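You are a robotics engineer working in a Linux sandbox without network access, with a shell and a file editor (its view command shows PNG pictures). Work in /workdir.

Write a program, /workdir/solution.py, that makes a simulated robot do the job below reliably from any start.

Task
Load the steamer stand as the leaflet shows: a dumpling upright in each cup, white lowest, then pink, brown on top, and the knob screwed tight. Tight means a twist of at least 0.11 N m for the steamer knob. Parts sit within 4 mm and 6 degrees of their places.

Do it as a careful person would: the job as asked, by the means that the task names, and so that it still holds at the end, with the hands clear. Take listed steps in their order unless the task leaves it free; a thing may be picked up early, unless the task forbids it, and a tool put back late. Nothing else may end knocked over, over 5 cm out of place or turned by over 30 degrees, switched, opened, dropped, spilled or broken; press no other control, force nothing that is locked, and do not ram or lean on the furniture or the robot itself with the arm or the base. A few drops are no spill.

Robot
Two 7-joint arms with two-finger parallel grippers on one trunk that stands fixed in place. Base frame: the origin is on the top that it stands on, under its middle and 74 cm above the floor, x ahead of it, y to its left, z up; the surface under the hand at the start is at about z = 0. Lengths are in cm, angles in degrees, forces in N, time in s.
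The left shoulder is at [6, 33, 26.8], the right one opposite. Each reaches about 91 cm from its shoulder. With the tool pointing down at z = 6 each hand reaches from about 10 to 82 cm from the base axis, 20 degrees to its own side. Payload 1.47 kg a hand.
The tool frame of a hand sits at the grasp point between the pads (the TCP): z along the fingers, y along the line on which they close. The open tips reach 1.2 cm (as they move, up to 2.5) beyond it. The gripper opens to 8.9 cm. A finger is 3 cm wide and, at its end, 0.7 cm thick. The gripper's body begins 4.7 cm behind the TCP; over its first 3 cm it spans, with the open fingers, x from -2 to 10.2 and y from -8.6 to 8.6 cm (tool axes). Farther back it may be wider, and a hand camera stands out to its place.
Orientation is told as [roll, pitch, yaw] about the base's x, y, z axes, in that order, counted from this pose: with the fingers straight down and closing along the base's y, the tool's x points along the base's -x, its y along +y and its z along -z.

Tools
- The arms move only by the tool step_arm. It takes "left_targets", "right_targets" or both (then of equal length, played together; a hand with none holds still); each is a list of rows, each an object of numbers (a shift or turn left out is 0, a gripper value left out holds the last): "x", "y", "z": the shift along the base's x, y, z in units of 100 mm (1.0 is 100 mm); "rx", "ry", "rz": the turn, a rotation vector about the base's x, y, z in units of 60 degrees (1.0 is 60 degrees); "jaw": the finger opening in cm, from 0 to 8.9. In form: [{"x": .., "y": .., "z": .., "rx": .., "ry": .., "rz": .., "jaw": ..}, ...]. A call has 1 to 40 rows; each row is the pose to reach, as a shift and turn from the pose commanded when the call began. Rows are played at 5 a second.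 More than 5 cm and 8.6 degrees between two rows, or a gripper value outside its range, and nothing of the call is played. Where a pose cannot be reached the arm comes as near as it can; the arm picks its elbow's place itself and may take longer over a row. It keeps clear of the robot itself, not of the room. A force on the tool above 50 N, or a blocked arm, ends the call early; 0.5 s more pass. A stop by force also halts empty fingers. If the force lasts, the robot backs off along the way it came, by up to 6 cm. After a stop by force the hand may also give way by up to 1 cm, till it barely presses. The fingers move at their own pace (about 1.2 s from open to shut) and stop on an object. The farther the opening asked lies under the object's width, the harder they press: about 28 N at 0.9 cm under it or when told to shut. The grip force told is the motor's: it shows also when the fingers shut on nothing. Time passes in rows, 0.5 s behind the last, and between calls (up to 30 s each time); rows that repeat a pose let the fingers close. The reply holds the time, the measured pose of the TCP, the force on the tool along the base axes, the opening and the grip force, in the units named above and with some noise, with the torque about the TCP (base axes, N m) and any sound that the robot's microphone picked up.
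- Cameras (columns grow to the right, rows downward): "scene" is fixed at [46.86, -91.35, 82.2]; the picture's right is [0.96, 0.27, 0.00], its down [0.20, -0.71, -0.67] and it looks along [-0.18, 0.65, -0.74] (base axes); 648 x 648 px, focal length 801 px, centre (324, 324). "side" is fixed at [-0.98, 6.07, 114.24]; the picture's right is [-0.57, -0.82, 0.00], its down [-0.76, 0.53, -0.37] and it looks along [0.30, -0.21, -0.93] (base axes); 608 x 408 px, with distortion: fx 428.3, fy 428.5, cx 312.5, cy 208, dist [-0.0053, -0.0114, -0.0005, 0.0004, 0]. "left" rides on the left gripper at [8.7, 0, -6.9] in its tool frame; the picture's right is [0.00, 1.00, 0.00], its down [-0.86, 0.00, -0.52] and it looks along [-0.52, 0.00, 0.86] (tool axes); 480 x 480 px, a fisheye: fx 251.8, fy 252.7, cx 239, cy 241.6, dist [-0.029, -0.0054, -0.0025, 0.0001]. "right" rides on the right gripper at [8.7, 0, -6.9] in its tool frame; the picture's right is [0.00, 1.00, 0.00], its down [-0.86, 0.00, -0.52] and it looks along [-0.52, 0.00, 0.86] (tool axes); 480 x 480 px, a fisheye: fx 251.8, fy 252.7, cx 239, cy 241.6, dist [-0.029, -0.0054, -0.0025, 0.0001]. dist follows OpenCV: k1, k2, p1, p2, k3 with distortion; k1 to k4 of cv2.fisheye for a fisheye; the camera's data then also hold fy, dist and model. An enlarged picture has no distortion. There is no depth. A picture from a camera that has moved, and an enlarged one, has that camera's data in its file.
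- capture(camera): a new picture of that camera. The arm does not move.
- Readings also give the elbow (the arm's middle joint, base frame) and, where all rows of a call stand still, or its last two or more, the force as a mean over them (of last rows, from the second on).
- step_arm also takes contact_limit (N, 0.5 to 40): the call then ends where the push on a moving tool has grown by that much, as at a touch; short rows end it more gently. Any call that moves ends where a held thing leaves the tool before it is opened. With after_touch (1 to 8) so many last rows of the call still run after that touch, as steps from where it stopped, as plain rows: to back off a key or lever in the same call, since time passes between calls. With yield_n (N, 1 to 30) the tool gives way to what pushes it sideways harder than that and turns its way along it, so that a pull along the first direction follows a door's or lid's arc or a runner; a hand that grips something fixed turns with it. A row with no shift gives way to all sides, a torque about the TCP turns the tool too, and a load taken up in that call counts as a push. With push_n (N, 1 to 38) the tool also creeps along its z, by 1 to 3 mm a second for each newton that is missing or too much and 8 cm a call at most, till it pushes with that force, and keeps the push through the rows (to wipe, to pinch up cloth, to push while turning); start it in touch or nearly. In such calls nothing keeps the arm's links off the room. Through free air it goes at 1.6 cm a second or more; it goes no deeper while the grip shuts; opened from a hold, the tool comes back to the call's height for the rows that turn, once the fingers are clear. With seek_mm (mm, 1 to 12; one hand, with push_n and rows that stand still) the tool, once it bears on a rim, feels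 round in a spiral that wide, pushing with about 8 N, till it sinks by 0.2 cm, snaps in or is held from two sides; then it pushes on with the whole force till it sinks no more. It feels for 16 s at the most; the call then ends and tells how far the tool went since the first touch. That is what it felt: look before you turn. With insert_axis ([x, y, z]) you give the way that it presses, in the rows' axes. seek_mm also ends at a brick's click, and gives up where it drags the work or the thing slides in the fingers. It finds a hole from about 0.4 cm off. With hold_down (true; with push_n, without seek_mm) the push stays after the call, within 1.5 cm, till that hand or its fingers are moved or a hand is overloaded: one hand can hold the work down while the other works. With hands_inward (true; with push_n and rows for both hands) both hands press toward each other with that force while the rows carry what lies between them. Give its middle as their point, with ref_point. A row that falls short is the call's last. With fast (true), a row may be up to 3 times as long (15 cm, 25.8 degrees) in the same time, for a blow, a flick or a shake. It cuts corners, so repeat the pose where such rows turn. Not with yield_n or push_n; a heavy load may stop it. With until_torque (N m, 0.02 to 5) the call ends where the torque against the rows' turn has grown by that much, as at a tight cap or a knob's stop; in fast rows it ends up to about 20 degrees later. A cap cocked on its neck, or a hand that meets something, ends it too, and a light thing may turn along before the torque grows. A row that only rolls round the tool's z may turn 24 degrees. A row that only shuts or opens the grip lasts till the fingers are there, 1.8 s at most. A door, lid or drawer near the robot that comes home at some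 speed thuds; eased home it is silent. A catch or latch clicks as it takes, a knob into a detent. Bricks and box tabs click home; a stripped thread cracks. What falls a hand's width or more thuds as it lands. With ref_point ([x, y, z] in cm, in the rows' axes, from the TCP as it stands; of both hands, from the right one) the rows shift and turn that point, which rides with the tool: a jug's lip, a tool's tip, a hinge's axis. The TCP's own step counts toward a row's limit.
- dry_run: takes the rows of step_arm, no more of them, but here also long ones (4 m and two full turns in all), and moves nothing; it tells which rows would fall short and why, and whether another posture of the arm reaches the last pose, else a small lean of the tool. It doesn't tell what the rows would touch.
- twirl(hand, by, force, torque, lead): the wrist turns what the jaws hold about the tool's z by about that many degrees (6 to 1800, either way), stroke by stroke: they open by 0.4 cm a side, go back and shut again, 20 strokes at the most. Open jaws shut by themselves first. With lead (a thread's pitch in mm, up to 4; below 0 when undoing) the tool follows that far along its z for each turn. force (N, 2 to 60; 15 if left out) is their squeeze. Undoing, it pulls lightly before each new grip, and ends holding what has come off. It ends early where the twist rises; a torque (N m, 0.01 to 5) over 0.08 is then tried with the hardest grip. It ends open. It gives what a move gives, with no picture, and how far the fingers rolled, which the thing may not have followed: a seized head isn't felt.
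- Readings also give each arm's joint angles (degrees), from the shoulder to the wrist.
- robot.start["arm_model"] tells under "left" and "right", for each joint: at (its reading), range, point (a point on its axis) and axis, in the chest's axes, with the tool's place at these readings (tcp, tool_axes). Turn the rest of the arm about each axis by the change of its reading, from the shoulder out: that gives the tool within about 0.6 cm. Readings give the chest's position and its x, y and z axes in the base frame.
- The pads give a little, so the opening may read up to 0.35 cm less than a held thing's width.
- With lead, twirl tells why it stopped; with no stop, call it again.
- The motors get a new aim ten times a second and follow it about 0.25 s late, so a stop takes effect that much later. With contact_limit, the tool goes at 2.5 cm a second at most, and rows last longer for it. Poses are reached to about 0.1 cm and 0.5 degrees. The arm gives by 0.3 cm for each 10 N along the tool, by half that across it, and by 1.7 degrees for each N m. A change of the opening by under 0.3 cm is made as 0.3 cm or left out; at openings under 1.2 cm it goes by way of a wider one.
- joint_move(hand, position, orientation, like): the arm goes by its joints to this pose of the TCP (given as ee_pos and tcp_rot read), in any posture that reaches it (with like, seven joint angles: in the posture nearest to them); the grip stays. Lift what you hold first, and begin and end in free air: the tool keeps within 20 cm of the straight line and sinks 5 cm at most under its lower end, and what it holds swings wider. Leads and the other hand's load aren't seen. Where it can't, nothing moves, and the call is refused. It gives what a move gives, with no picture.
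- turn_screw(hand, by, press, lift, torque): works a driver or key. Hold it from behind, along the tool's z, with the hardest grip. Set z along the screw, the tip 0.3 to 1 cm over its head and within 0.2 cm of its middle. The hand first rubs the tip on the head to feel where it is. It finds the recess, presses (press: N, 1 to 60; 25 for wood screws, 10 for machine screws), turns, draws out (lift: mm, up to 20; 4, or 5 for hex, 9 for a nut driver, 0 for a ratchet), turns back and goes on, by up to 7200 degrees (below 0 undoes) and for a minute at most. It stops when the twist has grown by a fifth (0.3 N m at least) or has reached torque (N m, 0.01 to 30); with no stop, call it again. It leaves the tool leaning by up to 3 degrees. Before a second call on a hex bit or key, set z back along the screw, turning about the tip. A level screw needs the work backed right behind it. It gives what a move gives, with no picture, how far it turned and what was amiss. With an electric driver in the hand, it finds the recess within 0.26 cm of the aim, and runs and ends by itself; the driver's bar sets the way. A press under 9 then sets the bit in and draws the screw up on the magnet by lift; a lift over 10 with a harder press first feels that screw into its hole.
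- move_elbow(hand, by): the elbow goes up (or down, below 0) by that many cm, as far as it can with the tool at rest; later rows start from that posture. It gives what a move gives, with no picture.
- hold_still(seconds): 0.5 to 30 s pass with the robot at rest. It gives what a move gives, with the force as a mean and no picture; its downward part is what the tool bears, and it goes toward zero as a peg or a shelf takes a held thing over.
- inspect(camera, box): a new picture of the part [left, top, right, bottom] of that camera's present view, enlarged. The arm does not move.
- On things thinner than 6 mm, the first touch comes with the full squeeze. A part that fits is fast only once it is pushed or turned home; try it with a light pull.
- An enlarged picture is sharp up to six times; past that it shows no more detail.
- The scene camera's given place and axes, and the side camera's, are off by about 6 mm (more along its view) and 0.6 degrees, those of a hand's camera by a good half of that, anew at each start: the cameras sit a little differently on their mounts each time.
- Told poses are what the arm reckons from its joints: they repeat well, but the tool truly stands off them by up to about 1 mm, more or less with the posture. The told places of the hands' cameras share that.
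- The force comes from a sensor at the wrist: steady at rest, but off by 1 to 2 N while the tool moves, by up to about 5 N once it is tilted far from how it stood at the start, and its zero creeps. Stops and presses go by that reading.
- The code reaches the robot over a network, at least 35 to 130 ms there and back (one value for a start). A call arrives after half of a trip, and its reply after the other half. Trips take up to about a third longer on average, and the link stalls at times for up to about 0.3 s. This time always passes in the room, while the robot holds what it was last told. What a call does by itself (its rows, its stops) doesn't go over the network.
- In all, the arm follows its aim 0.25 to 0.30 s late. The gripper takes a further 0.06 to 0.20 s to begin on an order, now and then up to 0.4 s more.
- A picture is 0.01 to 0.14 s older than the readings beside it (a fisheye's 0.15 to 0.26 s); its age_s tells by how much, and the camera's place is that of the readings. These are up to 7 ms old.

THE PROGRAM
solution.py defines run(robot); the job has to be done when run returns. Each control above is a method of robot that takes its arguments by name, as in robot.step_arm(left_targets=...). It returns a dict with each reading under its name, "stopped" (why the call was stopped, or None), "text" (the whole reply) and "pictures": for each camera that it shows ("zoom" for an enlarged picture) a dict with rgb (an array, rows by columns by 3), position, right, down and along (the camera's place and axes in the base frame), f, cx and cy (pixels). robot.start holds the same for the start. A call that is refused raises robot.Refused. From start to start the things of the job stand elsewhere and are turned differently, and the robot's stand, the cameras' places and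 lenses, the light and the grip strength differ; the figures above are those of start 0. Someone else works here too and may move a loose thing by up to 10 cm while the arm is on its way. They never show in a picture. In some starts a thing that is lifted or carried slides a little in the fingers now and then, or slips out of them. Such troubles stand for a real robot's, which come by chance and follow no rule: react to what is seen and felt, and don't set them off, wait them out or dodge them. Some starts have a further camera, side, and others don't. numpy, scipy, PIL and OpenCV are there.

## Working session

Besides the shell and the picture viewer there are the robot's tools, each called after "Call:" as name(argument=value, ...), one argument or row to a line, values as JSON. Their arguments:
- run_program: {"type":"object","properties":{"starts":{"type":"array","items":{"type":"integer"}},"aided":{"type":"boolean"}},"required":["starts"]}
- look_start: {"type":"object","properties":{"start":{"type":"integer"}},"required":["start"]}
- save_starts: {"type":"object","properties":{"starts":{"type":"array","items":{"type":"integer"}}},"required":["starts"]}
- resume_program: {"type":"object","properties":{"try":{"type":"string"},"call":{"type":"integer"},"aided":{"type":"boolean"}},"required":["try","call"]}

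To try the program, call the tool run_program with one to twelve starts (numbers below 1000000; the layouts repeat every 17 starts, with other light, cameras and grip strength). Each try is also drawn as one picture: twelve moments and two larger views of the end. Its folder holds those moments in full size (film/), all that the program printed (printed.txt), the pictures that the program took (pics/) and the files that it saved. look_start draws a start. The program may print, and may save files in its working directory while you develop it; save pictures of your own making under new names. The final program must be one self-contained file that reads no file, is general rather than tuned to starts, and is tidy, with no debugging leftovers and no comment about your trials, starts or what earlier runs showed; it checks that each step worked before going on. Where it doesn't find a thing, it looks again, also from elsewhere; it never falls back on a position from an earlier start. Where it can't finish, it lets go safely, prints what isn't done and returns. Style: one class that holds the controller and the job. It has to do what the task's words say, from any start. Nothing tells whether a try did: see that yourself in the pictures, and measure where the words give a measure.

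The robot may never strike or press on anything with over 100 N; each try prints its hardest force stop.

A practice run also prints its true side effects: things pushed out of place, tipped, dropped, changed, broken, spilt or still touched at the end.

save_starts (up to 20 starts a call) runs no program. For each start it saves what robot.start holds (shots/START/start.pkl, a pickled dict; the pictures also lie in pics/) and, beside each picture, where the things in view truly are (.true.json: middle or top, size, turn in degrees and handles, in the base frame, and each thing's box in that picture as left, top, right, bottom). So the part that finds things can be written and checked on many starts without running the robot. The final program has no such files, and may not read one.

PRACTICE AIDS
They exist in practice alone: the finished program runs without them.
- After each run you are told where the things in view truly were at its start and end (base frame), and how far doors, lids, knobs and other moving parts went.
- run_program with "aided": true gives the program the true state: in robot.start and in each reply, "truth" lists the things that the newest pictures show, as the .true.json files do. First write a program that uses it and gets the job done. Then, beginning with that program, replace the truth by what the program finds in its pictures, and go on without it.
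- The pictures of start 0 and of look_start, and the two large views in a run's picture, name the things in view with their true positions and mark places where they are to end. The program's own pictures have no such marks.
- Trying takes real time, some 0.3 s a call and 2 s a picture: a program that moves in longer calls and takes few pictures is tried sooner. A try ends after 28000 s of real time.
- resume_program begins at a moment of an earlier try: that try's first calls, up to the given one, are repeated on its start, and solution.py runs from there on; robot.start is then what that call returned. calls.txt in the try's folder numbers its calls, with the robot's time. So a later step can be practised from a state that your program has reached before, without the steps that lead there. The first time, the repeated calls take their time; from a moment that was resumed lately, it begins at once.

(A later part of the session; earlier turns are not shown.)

```bash
cd /workdir && ls src dev && wc -l src/* && cat src/10_head.py src/20_vision.py
```

```text
dev:
a1.py
a2.py
aid.py
base.py
build.sh
dbg.py
e1.py
e10.py
e11.py
e2.py
e3.py
e4.py
e5.py
e6.py
e7.py
e8.py
e9.py
fake.py
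kin.py
lib.py
m1.png
m2.png
m3.png
montage.py
mount0.pkl
mount1.pkl
mount10.pkl
mount12.pkl
mount2.pkl
mount3.pkl
mount4.pkl
mount5.pkl
mount6.pkl
mount7.pkl
mount8.pkl
mount9.pkl
old_job.py
show.py
sub.py
t1.py
t10.py
t11.py
t12.py
t13.py
t14.py
t15.py
t2.py
t3.py
t4.py
t5.py
t6.py
t7.py
t8.py
t9.py
v1.py
v10.py
v2.py
v3.py
v4.py
v5.py
v6.py
v7.py
v8.py
v9.py
vo.py
world.py

src:
10_head.py
20_vision.py
30_class.py
40_kin.py
50_plan.py
60_move.py
70_look.py
80_map.py
90_job.py
  154 src/10_head.py
  161 src/20_vision.py
   24 src/30_class.py
  107 src/40_kin.py
  186 src/50_plan.py
   96 src/60_move.py
  170 src/70_look.py
  134 src/80_map.py
  281 src/90_job.py
 1313 total
"""Load the steamer stand: three plates, four dumplings on each, then the knob.

Lengths are in cm and angles in degrees, in the robot's base frame. The right arm does the work
and its hand camera does the looking; the left arm keeps out of the way.
"""
import cv2
import numpy as np
from scipy.optimize import least_squares
from scipy.spatial.transform import Rotation

UP = np.array([0.0, 0.0, 1.0])
TOOL_DOWN = np.diag([-1.0, 1.0, -1.0])

# The parts. Heights count from a part's foot; profiles are rows of (height, radius).
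FOOT_RADIUS, FOOT_TOP, COLLAR_TOP, ROD_RADIUS, ROD_TOP = 6.2, 0.35, 1.2, 0.3, 16.2
PLATE_RADIUS, DECK, HUB_RADIUS, HUB_TOP = 7.8, 1.4, 0.9, 4.6
CUP_CIRCLE, CUP_RADIUS, CUP_FLOOR = 4.7, 2.7, 0.2
DUMPLING = np.array([(0.0, 1.13), (0.33, 1.56), (0.85, 1.74), (1.55, 1.73), (2.3, 1.32), (2.93, 0.58), (3.5, 0.08)])
KNOB = np.array([(0.0, 0.9), (0.55, 0.9), (0.97, 1.5), (2.2, 1.5), (2.6, 1.2)])
COLOURS = ("white", "pink", "brown")
PROFILES = {"white": DUMPLING, "pink": DUMPLING, "brown": DUMPLING, "knob": KNOB}
# Finger openings: to come round a thing, to hold it, to let it go, and the range that it holds them at.
JAWS = {"plate": (3.6, 0.0, 3.2, (1.3, 2.1)), "stand": (3.0, 0.0, 3.0, (0.2, 1.0)), "knob": (4.4, 0.0, 4.0, (2.3, 3.4)),
        **{colour: (4.6, 2.9, 3.8, (2.7, 3.6)) for colour in COLOURS}}
AZIMUTHS = np.arange(0, 360, 10.0)

# Colours are logarithmic (brightness, red - green, yellow - blue) and count from the table's.
OPPONENT = np.array([[1, 1, 1], [4, -4, 0], [2, 2, -4]], np.float32).T / 3
TONES = {"white": (0.13, -0.06, -0.1), "pink": (-0.33, 0.72, -0.06), "brown": (-0.8, 0.28, 0.14),
         "knob": (-0.8, -0.06, -0.2)}
TONE_SPREAD = np.array([0.3, 0.07, 0.05])

# The surroundings.
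TRAY_HALF, TRAY_CORNER, TRAY_RIM, TRAY_FLOOR = np.array([14.0, 10.5]), 2.0, (1.0, 1.4), 0.4
LEAFLET_WIDTH, LEAFLET_RISE = 43.0, np.array([15.0, 0.0, 26.0])
COUNTER_TOP, COUNTER_SLAB, COUNTER_GAP = 16.7, 3.1, 2.0
MAST = [((-12, -3.5, 0), (8.5, 3.5, 12)), ((-60, -3, 0), (2.5, 3, 130))]
# The solid parts of an arm's base, as upright cylinders (ahead of its axis, radius, bottom, top).
PEDESTAL = np.array([(0, 6.4, -9, 3.3), (1.8, 6.4, 3.3, 8.9), (1.1, 6.0, 8.9, 20), (-7, 3.5, -9, 8)])
MAP_PITCH = 0.2
PARKED = np.array([-35.0, -30, 0, 120, 0, 90, 0])

# Arm links as rows of balls, with all joints at zero, from the shoulder:
# (link, first centre, last centre, first radius, last radius, count).
LINKS = [
    (0, (0, 0, -24), (0, 0, -13), 5.9, 5.8, 5),
    (0, (0, 0, -30), (0, 0, -30), 7.4, 7.4, 1),
    (0, (-7, 0, -22), (-7, 0, -22), 3.5, 3.5, 1),
    (1, (0, 0, -10), (0, 0, 0), 4.8, 5.2, 4),
    (2, (0, 7.5, 0), (0, 7, 13), 5.0, 4.8, 4),
    (2, (0, 2, 13.5), (0, 0, 18), 5.0, 4.9, 2),
    (3, (0, 0, 21), (5.25, 0, 29.3), 4.9, 5.2, 3),
    (4, (5.25, -7, 29.3), (-2.5, -6, 39), 4.6, 4.6, 4),
    (4, (-2.5, -1, 41), (-2.5, 0, 46), 4.8, 4.6, 2),
    (5, (-2.5, 0, 49), (-2.5, -6, 56), 4.5, 3.6, 3),
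    (5, (-2.5, -6.5, 59.5), (-2.5, -5.5, 63.55), 3.4, 4.2, 2),
    (6, (-2.5, 0, 63.55), (-10.1, 0, 62), 4.6, 4.8, 3),
    (6, (-10.1, 0, 65), (-10.1, 0, 71), 4.2, 4.0, 3),
]
# Hand body, side box, camera and its bracket as rows of balls in the tool frame.
HAND_BODY = [
    ((0.3, -3, -6.9), (0.3, 3, -6.9), 2.5, 2.5, 4),
    ((-1.5, -4, -5.3), (-1.5, 4, -5.3), 0.6, 0.6, 7),
    ((0.3, -2.3, -10), (0.3, 2.3, -10), 3.1, 3.1, 3),
    ((0, -1.4, -13.5), (0, 1.4, -13.5), 3.8, 3.8, 2),
    ((0, -4.3, -16.5), (0, -4.3, -16.5), 1.4, 1.4, 1),
    ((-4.9, -2, -8.8), (-4.9, 2, -8.8), 0.9, 0.9, 5),
    ((-4.7, -1.6, -11.1), (-4.7, 1.6, -11.1), 1.3, 1.3, 3),
    ((4.2, 0, -11.9), (7.4, 0, -9.7), 0.9, 0.9, 4),
    ((9.2, 0, -8.2), (9.2, 0, -8.2), 2.2, 2.2, 1),
]


def unit(v):
    v = np.asarray(v, float)
    return v / np.maximum(np.linalg.norm(v, axis=-1, keepdims=True), 1e-12)


def turn(axis, degrees):
    """Rotation matrices about base axis 0, 1 or 2."""
    a = np.radians(np.asarray(degrees, float))
    i, j = (axis + 1) % 3, (axis + 2) % 3
    m = np.zeros(a.shape + (3, 3))
    m[..., axis, axis] = 1
    m[..., i, i] = m[..., j, j] = np.cos(a)
    m[..., j, i] = np.sin(a)
    m[..., i, j] = -np.sin(a)
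    return m


def spun(vector):
    """Rotation matrix of a rotation vector."""
    return Rotation.from_rotvec(vector, degrees=True).as_matrix()


def heading(v):
    return np.degrees(np.arctan2(v[1], v[0]))


def tilt_of(rot):
    return np.degrees(np.arccos(np.clip(rot[..., 2, 2], -1, 1)))


def apart(a, b):
    """Distance of two points as seen from above."""
    return np.hypot(a[0] - b[0], a[1] - b[1])


def leaning(azimuth, tilt):
    """Tool pointing down, its camera toward azimuth, the hand leaning that way by tilt."""
    return turn(2, np.asarray(azimuth) - 180) @ turn(1, -np.asarray(tilt)) @ TOOL_DOWN


def wrap(angle, period=360.0):
    return (angle + period / 2) % period - period / 2


def ring(radius, angles, z=0.0):
    a = np.radians(np.asarray(angles, float))
    return np.stack([radius * np.cos(a), radius * np.sin(a), z + 0 * a], -1)


def balls(first, last, r_first, r_last, count):
    return np.linspace([*first, r_first], [*last, r_last], count)


def outside(side, above):
    """Distance from a prism, given the distances beyond its side and beyond its ends."""
    return np.hypot(np.maximum(side, 0), np.maximum(above, 0)) + np.minimum(np.maximum(side, above), 0)


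def crowding(gap, plenty):
    """Cost of a gap: none when it is plenty, forbidding when there is none."""
    return 2 * np.clip(1 - gap / plenty, 0, 1) ** 2 + 99 * (gap < 0)


def fingertip(opening):
    """How far the fingertips reach beyond the TCP at this opening."""
    return -3.0 + np.sqrt(5.5 ** 2 - (opening / 2 - 0.9) ** 2)


def hand_balls(opening):
    """Balls (x, y, z, radius) that cover the hand, in the tool frame."""
    tip, rows = fingertip(opening), [balls(*row) for row in HAND_BODY]
    for s in (-1, 1):
        pad, back = s * (opening / 2 + 0.35), s * (opening / 2 + 0.75)
        rows += [balls((-1.25, pad, tip - 0.35), (1.25, pad, tip - 0.35), 0.38, 0.38, 5),
                 balls((-1.25, pad, tip - 1.2), (-1.25, pad, tip - 3.5), 0.4, 0.4, 3),
                 balls((1.25, pad, tip - 1.2), (1.25, pad, tip - 3.5), 0.4, 0.4, 3),
                 balls((0, back, tip - 1.5), (0, back, tip - 3.5), 0.8, 0.8, 3),
                 balls((0, back + s * 0.3, tip - 4.8), (0, back + s * 3.2, tip - 7.5), 1.4, 1.2, 3)]
    return np.vstack(rows)


def grid(xs, ys, pitch, z=0.0):
    x, y = np.meshgrid(np.arange(*xs, pitch), np.arange(*ys, pitch), indexing="ij")
    return np.dstack([x, y, z + 0 * x])


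def circles(*rows):
    """Points and tangents of level circles (x, y, z, radius, count)."""
    points = [ring(r, np.arange(n) * 360 / n, z) + [x, y, 0] for x, y, z, r, n in rows]
    return np.vstack(points), np.vstack([ring(1, np.arange(n) * 360 / n + 90) for *_, n in rows])


def lines(*rows):
    """Points and tangents of straight lines (start, run, count)."""
    points = [np.linspace(start, np.add(start, run), n) for start, run, n in rows]
    return np.vstack(points), np.vstack([np.tile(unit(run), (n, 1)) for _, run, n in rows])


MAP = grid((-6, 74), (-90, 42), MAP_PITCH)
CUPS = ring(CUP_CIRCLE, [0, 90, 180, 270], CUP_FLOOR)
HOLES = np.vstack([ring(r, np.arange(4) * 90 + a, DECK) for r, a in ((5.0, 45), (6.4, 37.5), (6.4, 52.5))])
EDGES = {
    "plate": circles((0, 0, DECK, PLATE_RADIUS - 0.07, 72), *[(x, y, DECK, CUP_RADIUS, 24) for x, y, _ in CUPS],
                     *[(*hole, 0.19, 6) for hole in HOLES], (0, 0, HUB_TOP, 0.87, 12), (0, 0, HUB_TOP, 0.34, 8)),
    "stand": circles((0, 0, FOOT_TOP, FOOT_RADIUS, 90)),
    "leaflet": lines(((0, 0, 0), (0, LEAFLET_WIDTH, 0), 24), ((0, 0, 0), LEAFLET_RISE, 16),
                     ((0, LEAFLET_WIDTH, 0), LEAFLET_RISE, 16)),
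    "counter": lines(((0, 0, COUNTER_TOP), (50, 0, 0), 20), ((0, 0, COUNTER_TOP - COUNTER_SLAB), (50, 0, 0), 10),
                     ((0, COUNTER_GAP, 0), (50, 0, 0), 10), ((0, 0, COUNTER_TOP), (0, -25, 0), 16)),
}


def outline(kind, foot, rot, eye, count=48):
    """Points and tangents of the edges that a thing shows to an eye."""
    if kind in EDGES:
        points, tangents = EDGES[kind]
        return foot + points @ rot.T, tangents @ rot.T
    heights, radii = PROFILES[kind].T
    axis = rot[:, 2]
    sight = unit(foot + 1.4 * axis - eye)
    sideways = unit(np.cross(sight, [0.6, 0.8, 0.03]))
    tangents = ring(1, np.arange(count) * 360 / count)[:, :2] @ [sideways, np.cross(sight, sideways)]
    for _ in range(2):
        normals = unit(np.cross(tangents, sight))
        rise = normals @ axis
        level = np.sqrt(np.maximum(1 - rise ** 2, 1e-6))
        k = (rise[:, None] * heights + level[:, None] * radii).argmax(1)
        points = foot + heights[k, None] * axis + (radii[k] / level)[:, None] * (normals - rise[:, None] * axis)
        sight = points - eye
    return points, tangents


def body_balls(kind, foot, rot):
    """Balls (x, y, z, radius) that roughly fill a thing."""
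    if kind == "plate":
        local = np.vstack([np.c_[ring(r, np.arange(n) * 360 / n, 0.8), np.full(n, 0.95)]
                           for r, n in ((6.9, 26), (5.2, 20), (3.5, 13), (1.8, 7))] + [balls((0, 0, 2.3), (0, 0, 3.9), 0.95, 0.95, 3)])
    elif kind == "stand":
        local = balls((0, 0, 2), (0, 0, ROD_TOP), 0.4, 0.4, 20)
    else:
        local = np.array([[0, 0, 1.4, 1.9]])
    return np.c_[local[:, :3] @ rot.T + foot, local[:, 3]]


def project(view, points):
    """Pixels of base-frame points in a view."""
    x, y, z = np.moveaxis((points - view["place"]) @ view["axes"].T, -1, 0)
    if view["fisheye"] is None:
        scale = 1 / np.maximum(z, 1e-3)
    else:
        off = np.hypot(x, y) + 1e-9
        angle = np.arctan2(off, z)
        scale = angle * np.polyval([*view["fisheye"][::-1], 1], np.minimum(angle, 1.4) ** 2) / off
    return np.stack([x * scale, y * scale], -1) * view["focal"] + view["centre"]


def in_picture(view, points):
    pixels, size = project(view, points), np.array(view["rgb"].shape[1::-1])
    inside = ((pixels > 3) & (pixels < size - 4)).all(-1) & ((points - view["place"]) @ view["axes"][2] > 1)
    if view["fisheye"] is None:
        return inside
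    return inside & (np.linalg.norm(pixels - size / 2, axis=-1) < 0.53 * size[0])


def sample(image, pixels):
    """Image values at an array of pixels."""
    flat = pixels.reshape(-1, pixels.shape[-2], 2).astype(np.float32)
    values = cv2.remap(image, flat, None, cv2.INTER_LINEAR, borderMode=cv2.BORDER_REPLICATE)
    return values.reshape(pixels.shape[:-1] + image.shape[2:])


def tones(rgb):
    return np.log(rgb.astype(np.float32) + 15) @ OPPONENT


def edge_field(tone):
    """Colour gradients as doubled-angle vectors: their energy, and their direction freed of contrast."""
    tone = cv2.GaussianBlur(tone, (0, 0), 1.0)
    gx, gy = cv2.Sobel(tone, -1, 1, 0, scale=0.125), cv2.Sobel(tone, -1, 0, 1, scale=0.125)
    energy = (gx ** 2 + gy ** 2).sum(2)
    field = np.dstack([(gx ** 2 - gy ** 2).sum(2), 2 * (gx * gy).sum(2)])
    grain = max(6 * float(np.quantile(energy, 0.3)), 2e-5)
    return dict(energy=field / grain, direction=field / (energy + grain)[..., None])


def edge_normals(view, points, tangents):
    pixels = project(view, points)
    along = unit(project(view, points + 0.02 * tangents) - pixels)
    return pixels, along[..., ::-1] * [1, -1]


def across(field, pixels, normals):
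    """How much of a doubled-angle field, at pixels, lies along the normals."""
    values = sample(field, pixels)
    return values[..., 0] * (normals[..., 0] ** 2 - normals[..., 1] ** 2) + values[..., 1] * 2 * normals.prod(-1)


def agreement(view, points, tangents):
    """From -1 to 1: whether the picture has an edge along each tangent."""
    return across(view["direction"], *edge_normals(view, points, tangents))


def nearest_edges(view, points, tangents, reach):
    """For each point, the picture's likeliest edge within reach: its pixel, normal per cm and weight."""
    pixels, normals = edge_normals(view, points, tangents)
    scale = np.linalg.norm(project(view, points + 0.02 * view["axes"][0]) - pixels, axis=1) / 0.02
    span = np.clip(reach * np.median(scale), 2.5, 40)
    steps = np.arange(-np.ceil(span * 2), np.ceil(span * 2) + 1) / 2
    probes = pixels[:, None] + steps[:, None] * normals[:, None]
    strength = np.sqrt(np.maximum(across(view["energy"], probes, normals[:, None]), 0))
    before, peak, after = strength[:, :-2], strength[:, 1:-1], strength[:, 2:]
    clean = np.maximum(across(view["direction"], probes, normals[:, None]), 0)[:, 1:-1]
    merit = (peak > before) * (peak >= after) * clean * peak / (peak + 4) * np.exp(-(steps[1:-1] / span) ** 2)
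    best = np.arange(len(points)), merit.argmax(1)
    bend = np.maximum(2 * peak[best] - before[best] - after[best], 1e-6)
    offset = steps[1:-1][best[1]] + np.clip((after[best] - before[best]) / bend, -1, 1) / 4
    return pixels + offset[:, None] * normals, normals / scale[:, None], np.sqrt(merit[best])


def match(field, points, tangents):
    """For each cell of a map's direction field, the mean agreement with a level outline centred there."""
    half = int(abs(points[:, :2]).max() / MAP_PITCH) + 2
    kernel = np.zeros((2 * half + 1, 2 * half + 1, 2), np.float32)
    cells = np.rint(points[:, :2] / MAP_PITCH).astype(int) + half
    x, y = tangents[:, :2].T
    np.add.at(kernel, tuple(cells.T), np.c_[x * x - y * y, -2 * x * y] / len(points))
    return sum(cv2.filter2D(field[..., k], -1, kernel[..., k], borderType=cv2.BORDER_CONSTANT) for k in (0, 1))


def peaks(score, apart, least):
    """Cells of a map that score highest within apart cm, best first."""
    size = 2 * int(apart / MAP_PITCH) + 1
    cells = np.argwhere((cv2.dilate(score, np.ones((size, size))) == score) & (score > least))
    return sorted(map(tuple, cells), key=lambda cell: -score[cell])


def likeness(tone):
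    """The kind of small thing that a colour is nearest to, and how far off it is."""
    off = {kind: np.linalg.norm((tone - usual) / TONE_SPREAD) for kind, usual in TONES.items()}
    return min(off, key=off.get), min(off.values())
```

```bash
cd /workdir && cat src/30_class.py src/40_kin.py src/50_plan.py src/60_move.py
```

```text
class Setback(Exception):
    """A step did not work out; the job looks again and tries anew."""


class Steamer:
    """Controller of both arms, and the job.

    A thing is a dict of its kind, the place of its foot and its axes (rot). Those on the stand
    have a tier, and the one in the fingers has its foot and axes in the tool frame (in_hand).
    """

    def __init__(self, robot):
        self.robot, self.state, self.hand = robot, dict(robot.start), "right"
        self.rng = np.random.default_rng(0)
        self.arm = {hand: self.read_arm_model(hand) for hand in ("left", "right")}
        self.mount = np.zeros(6)
        self.wide = self.as_view(robot.start["pictures"][self.hand])
        self.things, self.plates = [], []
        self.stand = self.held = self.tray = self.leaflet = self.border = None
        # Until the room is mapped, the hand keeps high and away from the far wall.
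        self.blocks = MAST + [((73, -300, 0), (200, 300, 200)), ((48, -300, 44), (200, -63, 200)),
                              ((60, -300, 0), (200, 300, 27))]
        self.clutter = 17.0

    # ------------------------------------------------------------------ kinematics

    def read_arm_model(self, hand):
        """Joint places and axes with all joints at zero, and the links' balls."""
        model = self.robot.start["arm_model"][hand]
        chest = np.array(self.robot.start["chest position"])
        points = np.array(model["point"] + [model["tcp"]]) + chest
        axes, tool = unit(model["axis"]), np.array(model["tool_axes"]).T
        for j in range(6, -1, -1):
            back = Rotation.from_rotvec(-axes[j] * model["at"][j], degrees=True).as_matrix()
            points[j + 1:] = (points[j + 1:] - points[j]) @ back.T + points[j]
            axes[j + 1:] = axes[j + 1:] @ back.T
            tool = back @ tool
        about = np.abs(axes).argmax(1)
        origins = np.vstack([points[0], points[:7]])
        rows = [(link, balls(*row) + [*(points[0] - origins[link]), 0]) for link, *row in LINKS]
        limits = np.array(model["range"], float)
        limits[5, 0] = 0
        return dict(points=points, about=about, sign=np.sign(axes[range(7), about]), tool=np.round(tool),
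                    limits=limits, balls=np.vstack([b for _, b in rows]),
                    link=np.concatenate([[link] * len(b) for link, b in rows]))

    def frames(self, hand, q):
        """Axes and origins of the base, the seven links and the tool for postures q."""
        arm, q = self.arm[hand], np.atleast_2d(q)
        axes, origin = np.empty((len(q), 9, 3, 3)), np.empty((len(q), 9, 3))
        axes[:, 0], origin[:, :2] = np.eye(3), arm["points"][0]
        for j in range(7):
            axes[:, j + 1] = axes[:, j] @ turn(arm["about"][j], arm["sign"][j] * q[:, j])
            origin[:, j + 2] = origin[:, j + 1] + axes[:, j + 1] @ (arm["points"][j + 1] - arm["points"][j])
        axes[:, 8] = axes[:, 7] @ arm["tool"]
        return axes, origin

    def tool_at(self, hand, q):
        axes, origin = self.frames(hand, q)
        return origin[:, 8], axes[:, 8]

    def jacobian(self, hand, axes, origin):
        arm = self.arm[hand]
        spin = np.stack([axes[:, j, :, arm["about"][j]] * arm["sign"][j] for j in range(7)], 1)
        shift = np.cross(spin, origin[:, 8:] - origin[:, 1:8]) / 30
        return np.concatenate([shift, spin], 2).transpose(0, 2, 1)

    def postures(self, hand, places, rots, step=8.0):
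        """Closed-form postures for tool poses, sampled over the last joint: (pose index, joints)."""
        arm = self.arm[hand]
        pts, last = arm["points"], np.arange(-168, 168.1, step)
        upper, fore = pts[3] - pts[0], pts[4] - pts[3]
        places, rots = np.reshape(places, (-1, 3)), np.reshape(rots, (-1, 3, 3))
        index, q7 = np.repeat(np.arange(len(places)), len(last)), np.tile(last, len(places))
        r6 = rots[index] @ arm["tool"].T @ turn(2, -q7)
        wrist = places[index] - pts[0] - r6 @ (pts[7] - pts[4])
        bend = ((wrist ** 2).sum(1) - upper @ upper - fore @ fore) / (2 * np.sqrt((upper @ upper) * (fore @ fore)))
        q4 = np.degrees(np.arccos(np.clip(bend, -1, 1)) + np.arctan2(upper[0], upper[2]) - np.arctan2(fore[0], fore[2]))
        elbow = turn(1, q4)
        w, w3, f3 = unit(wrist), unit(upper + elbow @ fore), elbow[:, :, 2]
        along, n3 = (w3 * f3).sum(1), unit(np.cross(w3, f3))
        # The forearm lies on a cone about the line to the wrist, square to the sixth axis.
        lean = (r6[:, :, 1] * w).sum(1)
        u = unit(r6[:, :, 1] - w * lean[:, None])
        cos = -along * lean / np.sqrt(np.maximum((1 - along ** 2) * (1 - lean ** 2), 1e-12))
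        sin = np.sqrt(np.maximum(1 - cos ** 2, 0))
        valid, found = (abs(bend) < 1) & (abs(cos) < 1), []
        for side in (-1, 1):
            n = np.cross(w, u * cos[:, None] + side * np.cross(w, u) * sin[:, None])
            r3 = np.stack([w, n, np.cross(w, n)], 2) @ np.stack([w3, n3, np.cross(w3, n3)], 1)
            rest = (r3 @ elbow).transpose(0, 2, 1) @ r6
            q1, q3, q5, q6 = np.degrees(np.arctan2(
                [r3[:, 1, 2], r3[:, 2, 1], -rest[:, 0, 1], -rest[:, 2, 0]],
                [r3[:, 0, 2], -r3[:, 2, 0], rest[:, 1, 1], rest[:, 2, 2]]))
            q2 = np.degrees(np.arccos(np.clip(r3[:, 2, 2], -1, 1)))
            found += [np.c_[q1, q2, q3, q4, q5, q6, q7], np.c_[wrap(q1 + 180), -q2, wrap(q3 + 180), q4, q5, q6, q7]]
        q = np.vstack(found) * arm["sign"]
        keep = np.tile(valid, 4) & (self.joint_room(hand, q) > 0)
        return np.tile(index, 4)[keep], q[keep]

    def joint_room(self, hand, q):
        """Degrees left before a joint comes near its stop."""
        limits = self.arm[hand]["limits"]
        return np.minimum(q - limits[:, 0], limits[:, 1] - q).min(-1) - 5

    def follow(self, hand, q, shift, steps):
        """Postures that the arm passes through when the tool is shifted along a line."""
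        q = np.array(np.atleast_2d(q), float)
        start, rot = self.tool_at(hand, q)
        trail, off = [q], np.zeros(len(q))
        for k in range(1, steps + 1):
            for _ in range(3):
                axes, origin = self.frames(hand, q)
                miss = np.c_[(start + np.asarray(shift) * k / steps - origin[:, 8]) / 30,
                             np.cross(axes[:, 8], rot, axis=1).sum(2) / 2]
                jac = self.jacobian(hand, axes, origin)
                gain = np.linalg.solve(jac @ jac.transpose(0, 2, 1) + 1e-4 * np.eye(6), miss[..., None])
                q = q + np.degrees(jac.transpose(0, 2, 1) @ gain)[..., 0]
            off = np.maximum(off, np.linalg.norm(miss, axis=1) * 30)
            trail.append(q)
        return np.stack(trail, 1), off < 0.1

    def awkwardness(self, hand, q):
        """Cost of postures: a low elbow, joints near their stops, nearness to a singularity."""
        axes, origin = self.frames(hand, q)
        jac = self.jacobian(hand, axes, origin)
        agility = np.sqrt(np.maximum(np.linalg.eigvalsh(jac @ jac.transpose(0, 2, 1))[:, 0], 0))
        return (np.maximum(45 - origin[:, 4, 2], 0) / 12 + np.maximum(15 - self.joint_room(hand, q), 0) / 15
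                + np.maximum(0.22 - agility, 0) * 15 + (abs(q[:, 2]) + abs(q[:, 4])) / 200)


    # ------------------------------------------------------------------ keeping clear

    def posts(self, skip):
        """What stands on the table, as upright cylinders (x, y, radius, top)."""
        rows = [(0.0, 0.0, 5.5, 8.0)]
        for thing in self.things:
            if any(thing is other for other in (*skip, self.held)):
                continue
            x, y, z = thing["place"]
            if thing["kind"] == "plate":
                rows += [(x, y, PLATE_RADIUS, z + DECK), (x, y, HUB_RADIUS, z + HUB_TOP)]
            elif thing["kind"] == "stand":
                rows += [(x, y, FOOT_RADIUS, 0.6), (x, y, ROD_RADIUS, ROD_TOP)]
            else:
                height, radius = PROFILES[thing["kind"]].max(0)
                rows.append((x, y, radius, z + height))
        return np.array(rows)

    def gap_to_room(self, p):
        """Distance of points from the furniture, the leaflet and the robot's mast."""
        gap = np.full(p.shape[:-1], 99.0)
        for low, high in self.blocks:
            out = np.maximum(np.asarray(low) - p, p - np.asarray(high))
            gap = np.minimum(gap, np.linalg.norm(np.maximum(out, 0), axis=-1) + np.minimum(out.max(-1), 0))
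        if self.leaflet is None:
            return gap
        corner, axes = self.leaflet
        x, y, z = np.moveaxis((p - corner) @ axes, -1, 0)
        face = np.maximum((z * LEAFLET_RISE[0] - x * LEAFLET_RISE[2]) / np.linalg.norm(LEAFLET_RISE), z - LEAFLET_RISE[2])
        return np.minimum(gap, outside(np.maximum(-y, y - LEAFLET_WIDTH), face) - 0.5)

    def gap_to_pedestal(self, p):
        """Distance of points from the base of the working arm."""
        x, y, z = np.moveaxis(p[..., None, :] - self.arm[self.hand]["points"][0] * [1, 1, 0], -1, 0)
        ahead, radius, bottom, top = PEDESTAL.T
        return outside(np.hypot(x - ahead, y) - radius, np.maximum(bottom - z, z - top)).min(-1)

    def gap_to_all(self, p, skip=()):
        return np.minimum(np.minimum(self.gap_to_things(p, skip), self.gap_to_room(p)), self.gap_to_pedestal(p))

    def elbow_room(self, spots, skip=()):
        """How far spots on the table lie from everything, as seen from above."""
        return np.minimum(self.gap_to_all(spots + 0.5 * UP, skip), self.gap_to_pedestal(spots + 5 * UP))

    def gap_to_things(self, p, skip=()):
        """Distance of points from the loose things and the tray's rim."""
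        gap = np.full(p.shape[:-1], 99.0)
        low = p[..., 2] < ROD_TOP + 9
        x, y, z = p[low].T
        posts = self.posts(skip)
        side = np.hypot(x[:, None] - posts[:, 0], y[:, None] - posts[:, 1]) - posts[:, 2]
        above = z[:, None] - posts[:, 3]
        if self.tray is not None:
            side = np.c_[side, abs(self.outside_tray(p[low]) + TRAY_RIM[0] / 2) - TRAY_RIM[0] / 2]
            above = np.c_[above, z - TRAY_RIM[1]]
        gap[low] = outside(side, above).min(1)
        return gap

    def outside_tray(self, p):
        centre, axes = self.tray
        out = abs((p - centre) @ axes)[..., :2] - TRAY_HALF + TRAY_CORNER
        return np.linalg.norm(np.maximum(out, 0), axis=-1) + np.minimum(out.max(-1), 0) - TRAY_CORNER

    def arm_balls(self, hand, q, tool):
        """Centres (postures, balls, 3), radii and links of the arm with the tool's balls."""
        axes, origin = self.frames(hand, q)
        link = np.r_[self.arm[hand]["link"], np.full(len(tool), 8)]
        local = np.vstack([self.arm[hand]["balls"], tool])
        return np.einsum("nbij,bj->nbi", axes[:, link], local[:, :3]) + origin[:, link], local[:, 3], link

    def arm_gap(self, hand, q, tool):
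        """Spare room of the arm's links from the room, and of links and tool from the robot itself."""
        p, r, link = self.arm_balls(hand, q, tool)

        def between(a, ra, b, rb):
            square = (a ** 2).sum(2)[:, :, None] + (b ** 2).sum(2)[:, None] - 2 * a @ b.transpose(0, 2, 1)
            return (np.sqrt(np.maximum(square, 0)) - ra[:, None] - rb).min((1, 2))

        limbs = (link >= 2) & (link < 8)
        near = np.minimum(np.minimum(self.gap_to_room(p[:, limbs]), self.gap_to_things(p[:, limbs])), p[:, limbs, 2] - 4)
        gaps = [(near - r[limbs]).min(1) - 1.5]
        for a, b in (((0, 1, 2), (5, 6, 7)), ((0,), (3, 4)), ((1, 2, 3, 4), (8,))):
            a, b = np.isin(link, a), np.isin(link, b)
            gaps.append(between(p[:, a], r[a], p[:, b], r[b]) - 0.5)
        wrist, camera = link == 5, (link == 8) & (np.r_[np.zeros(len(r) - len(tool)), tool[:, 0]] > 7)
        gaps.append(between(p[:, wrist], r[wrist], p[:, camera], r[camera]) - 0.5)
        other = "left" if hand == "right" else "right"
        po, ro, _ = self.arm_balls(other, self.joints(other), hand_balls(8.9))
        big, mine = ro > 1.1, (link >= 2) & (r > 0.85)
        gaps.append(between(p[:, mine], r[mine], po[:, big], ro[big]) - 3.0)
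        return np.min(gaps, 0)

    # ------------------------------------------------------------------ planning

    def stations(self, foot, offset, rots, rise, opening, kind, skip=(), slack=0.15):
        """Ways to bring the hand down from rise (a vector) until its point offset lies at foot, best first.

        Each way holds its cost, the tool's axes (one of rots) and the posture at its upper end.
        """
        hand, places = self.hand, foot - rots @ offset
        tool = hand_balls(opening)
        p = tool[:, :3] @ rots.transpose(0, 2, 1) + places[:, None]
        p = p[:, None] + np.array([0, 0.15, 0.35, 0.65, 1])[:, None, None] * rise
        snug = (self.gap_to_all(p, skip) - tool[:, 3]).min((1, 2))
        usable = np.flatnonzero(snug > slack)
        index, q = self.postures(hand, places[usable], rots[usable])
        if not len(q):
            return []
        index = usable[index]
        tool = np.vstack([tool, body_balls(kind, offset, rots[0].T)])
        cost = self.awkwardness(hand, q) + crowding(self.arm_gap(hand, q, tool[tool[:, 3] > 0.85]), 2.5)
        best = [k for i in usable for k in np.flatnonzero(index == i)[np.argsort(cost[index == i])[:4]] if cost[k] < 9]
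        if not best:
            return []
        trail, tracks = self.follow(hand, q[best], rise, 5)
        flat = trail.reshape(-1, 7)
        cost = (self.awkwardness(hand, flat) + crowding(self.arm_gap(hand, flat, tool), 2.5)
                + 99 * (self.joint_room(hand, flat) < 0)).reshape(len(best), -1).max(1)
        cost += 2 * crowding(snug[index[best]] - slack, 1.4) + 99 * ~tracks + abs(np.diff(trail, axis=1)).max((1, 2)) / 40
        return [dict(cost=cost[k], rot=rots[index[best[k]]], q=trail[k, -1], offset=offset, rise=rise)
                for k in np.argsort(cost) if cost[k] < 12]

    def travel_gap(self, hand, q, lean=180):
        """Spare room of arm, hand and load on their way over the table; the load may lean so far."""
        tool = hand_balls(self.opening(hand))
        tool = np.vstack([tool[tool[:, 3] > 0.75], [[0, s * (self.opening(hand) / 2 + 0.3), 1.2, 1.7] for s in (-1, 1)]])
        place, rot = self.tool_at(hand, q)
        gap = 99.0
        if self.held is not None and hand == self.hand:
            load = body_balls(self.held["kind"], *self.held["in_hand"])
            tool = np.vstack([tool, load[:26]])
            gap = lean - tilt_of(rot @ self.held["in_hand"][1])
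        p = tool[:, :3] @ rot.transpose(0, 2, 1) + place[:, None]
        near = np.minimum(self.gap_to_all(p), p[..., 2] - self.clutter)
        return np.minimum(np.minimum((near - tool[:, 3]).min(1) - 2.0, self.arm_gap(hand, q, tool) - 1.0), gap)

    def route(self, hand, start, goal, barred, lean):
        """A chain of postures from start to goal whose joint-wise legs are clear, or None.

        A tree of legs grows from each end until the two meet. Close to an end, the way may be as
        tight as it is there.
        """
        ends = np.array([start, goal])
        slack, spots = np.minimum(self.travel_gap(hand, ends) - 0.1, 0), self.tool_at(hand, ends)[0]

        def advance(a, b):
            """The part of the leg from a to b that is clear, from 0 to 1."""
            if any(abs(np.array([a, b]) - legs).max() < 3 for leg in barred for legs in (leg, leg[::-1])):
                return 0.0
            q = np.linspace(a, b, int(abs(b - a).max() / 2.0) + 3)
            for k in range(0, len(q), 24):
                away = np.linalg.norm(self.tool_at(hand, q[k:k + 24])[0][:, None] - spots, axis=2)
                tight = self.travel_gap(hand, q[k:k + 24], lean) < (slack * np.clip(1.5 - away / 8, 0, 1)).min(1)
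                if tight.any():
                    return max(k + tight.argmax() - 2, 0) / (len(q) - 1)
            return 1.0

        def nearest(tree, q):
            return min(tree, key=lambda chain: np.linalg.norm((chain[-1] - q) * [2, 2, 1.5, 1.5, 1, 1, 0.5]))

        trees, limits = [[[start]], [[goal]]], self.arm[hand]["limits"]
        for attempt in range(300):
            side = attempt % 2
            chain = trees[side][-1]
            if attempt:
                if attempt <= 8:
                    aim = self.follow(hand, chain[-1], 5 * UP, 2)[0][0, -1]
                else:
                    aim = self.rng.normal(ends[side] + self.rng.random() * (ends[1 - side] - ends[side]), self.rng.uniform(15, 60))
                    chain = nearest(trees[side], aim)
                aim = np.clip(aim, limits[:, 0] + 6, limits[:, 1] - 6)
                part = advance(chain[-1], aim)
                if part == 0:
                    continue
                chain = chain + [chain[-1] + part * (aim - chain[-1])]
                trees[side].append(chain)
            other = nearest(trees[1 - side], chain[-1]) if attempt > 8 else trees[1 - side][-1]
            if advance(chain[-1], other[-1]) == 1:
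                rest = (chain + other[::-1])[::1 - 2 * side]
                short = [rest.pop(0)]
                while rest:
                    k = next((k for k in range(len(rest) - 1, 0, -1) if advance(short[-1], rest[k]) == 1), 0)
                    short, rest = short + [rest[k]], rest[k + 1:]
                return short
        return None

    # ------------------------------------------------------------------ moving

    def call(self, name, **arguments):
        reply = getattr(self.robot, name)(**arguments)
        self.state.update(reply)
        return reply

    def joints(self, hand):
        return np.array(self.state[hand + "_joint angles"])

    def opening(self, hand):
        return self.state[hand + "_opening"]

    def pose(self, hand):
        rot = Rotation.from_euler("xyz", self.state[hand + "_tcp_rot"], degrees=True).as_matrix()
        return np.array(self.state[hand + "_ee_pos"]), rot @ TOOL_DOWN

    def travel(self, hand, goal):
        """Go to a posture by the joints, round whatever is in the way; False if there is no way."""
        barred = []
        while len(barred) < 4:
            chain = self.route(hand, self.joints(hand), goal, barred, 50)
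            if chain is None and self.held is not None:
                chain = self.route(hand, self.joints(hand), goal, barred, 180)
            if chain is None:
                break
            try:
                for leg in zip(chain, chain[1:]):
                    self.swing(hand, *leg)
                return True
            except self.robot.Refused:
                barred.append(np.array(leg))
        return False

    def travel_to_any(self, hand, q):
        """Go to the easiest of several postures."""
        if len(q):
            cost = (self.awkwardness(hand, q) + crowding(self.travel_gap(hand, q), 2.0)
                    + np.linalg.norm(q - self.joints(hand), axis=1) / 250)
            for k in np.argsort(cost)[:12:4]:
                if cost[k] < 6 and self.travel(hand, q[k]):
                    return
        raise Setback("the %s arm cannot get there" % hand)

    def swing(self, hand, start, goal):
        """One joint-wise leg, halved until the tool keeps near the straight line."""
        if abs(goal - start).max() < 0.5:
            return
        places, rots = self.tool_at(hand, np.linspace(start, goal, 13))
        if (np.linalg.norm(places - np.linspace(places[0], places[-1], 13), axis=1).max() > 14
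                or places[:, 2].min() < places[[0, -1], 2].min() - 3):
            self.swing(hand, start, (start + goal) / 2)
            self.swing(hand, (start + goal) / 2, goal)
            return
        angles = Rotation.from_matrix(rots[-1] @ TOOL_DOWN).as_euler("xyz", degrees=True)
        reply = self.call("joint_move", hand=hand, position=places[-1].tolist(), orientation=angles.tolist(),
                          like=goal.tolist())
        if reply["stopped"]:
            raise Setback("the %s arm was stopped: %s" % (hand, reply["stopped"]))

    def rows(self, shift, spin=(0, 0, 0), pace=2.0, rest=0):
        """Rows along a straight line, pace cm apart; spin is a rotation vector in degrees."""
        count = int(max(1, np.ceil(np.linalg.norm(shift) / pace), np.ceil(np.linalg.norm(spin) / 5)))
        count = min(count, 40 - rest)
        whole = np.r_[np.asarray(shift) / 10, np.asarray(spin) / 60]
        return [dict(zip(("x", "y", "z", "rx", "ry", "rz"), (whole * min(k / count, 1)).tolist()))
                for k in range(1, count + rest + 1)]

    def step(self, rows, **options):
        """Play rows with the working hand; True if the call ended early."""
        return bool(self.call("step_arm", **{self.hand + "_targets": rows}, **options)["stopped"])

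    def glide(self, place, rot=None, pace=2.0, rest=0, **options):
        """Move the working hand along a straight line to a pose; True if a touch that was asked for ended it."""
        here, facing = self.pose(self.hand)
        spin = np.zeros(3) if rot is None else Rotation.from_matrix(rot @ facing.T).as_rotvec(degrees=True)
        stopped = self.step(self.rows(place - here, spin, pace, rest), **options)
        if stopped and not options:
            raise Setback("the hand was stopped: " + self.state["stopped"])
        if not stopped and np.linalg.norm(self.pose(self.hand)[0] - place) > 0.6:
            raise Setback("the hand fell short of its aim")
        return stopped

    def shift(self, by, **options):
        return self.glide(self.pose(self.hand)[0] + by, **options)

    def set_jaw(self, opening):
        """Drive the fingers to an opening and wait until they are at rest."""
        for _ in range(8):
            before = self.opening(self.hand)
            if not self.step([{"jaw": float(opening)}]) and abs(self.opening(self.hand) - before) < 0.07:
                break

    def settle(self):
        self.call("hold_still", seconds=0.5)
```

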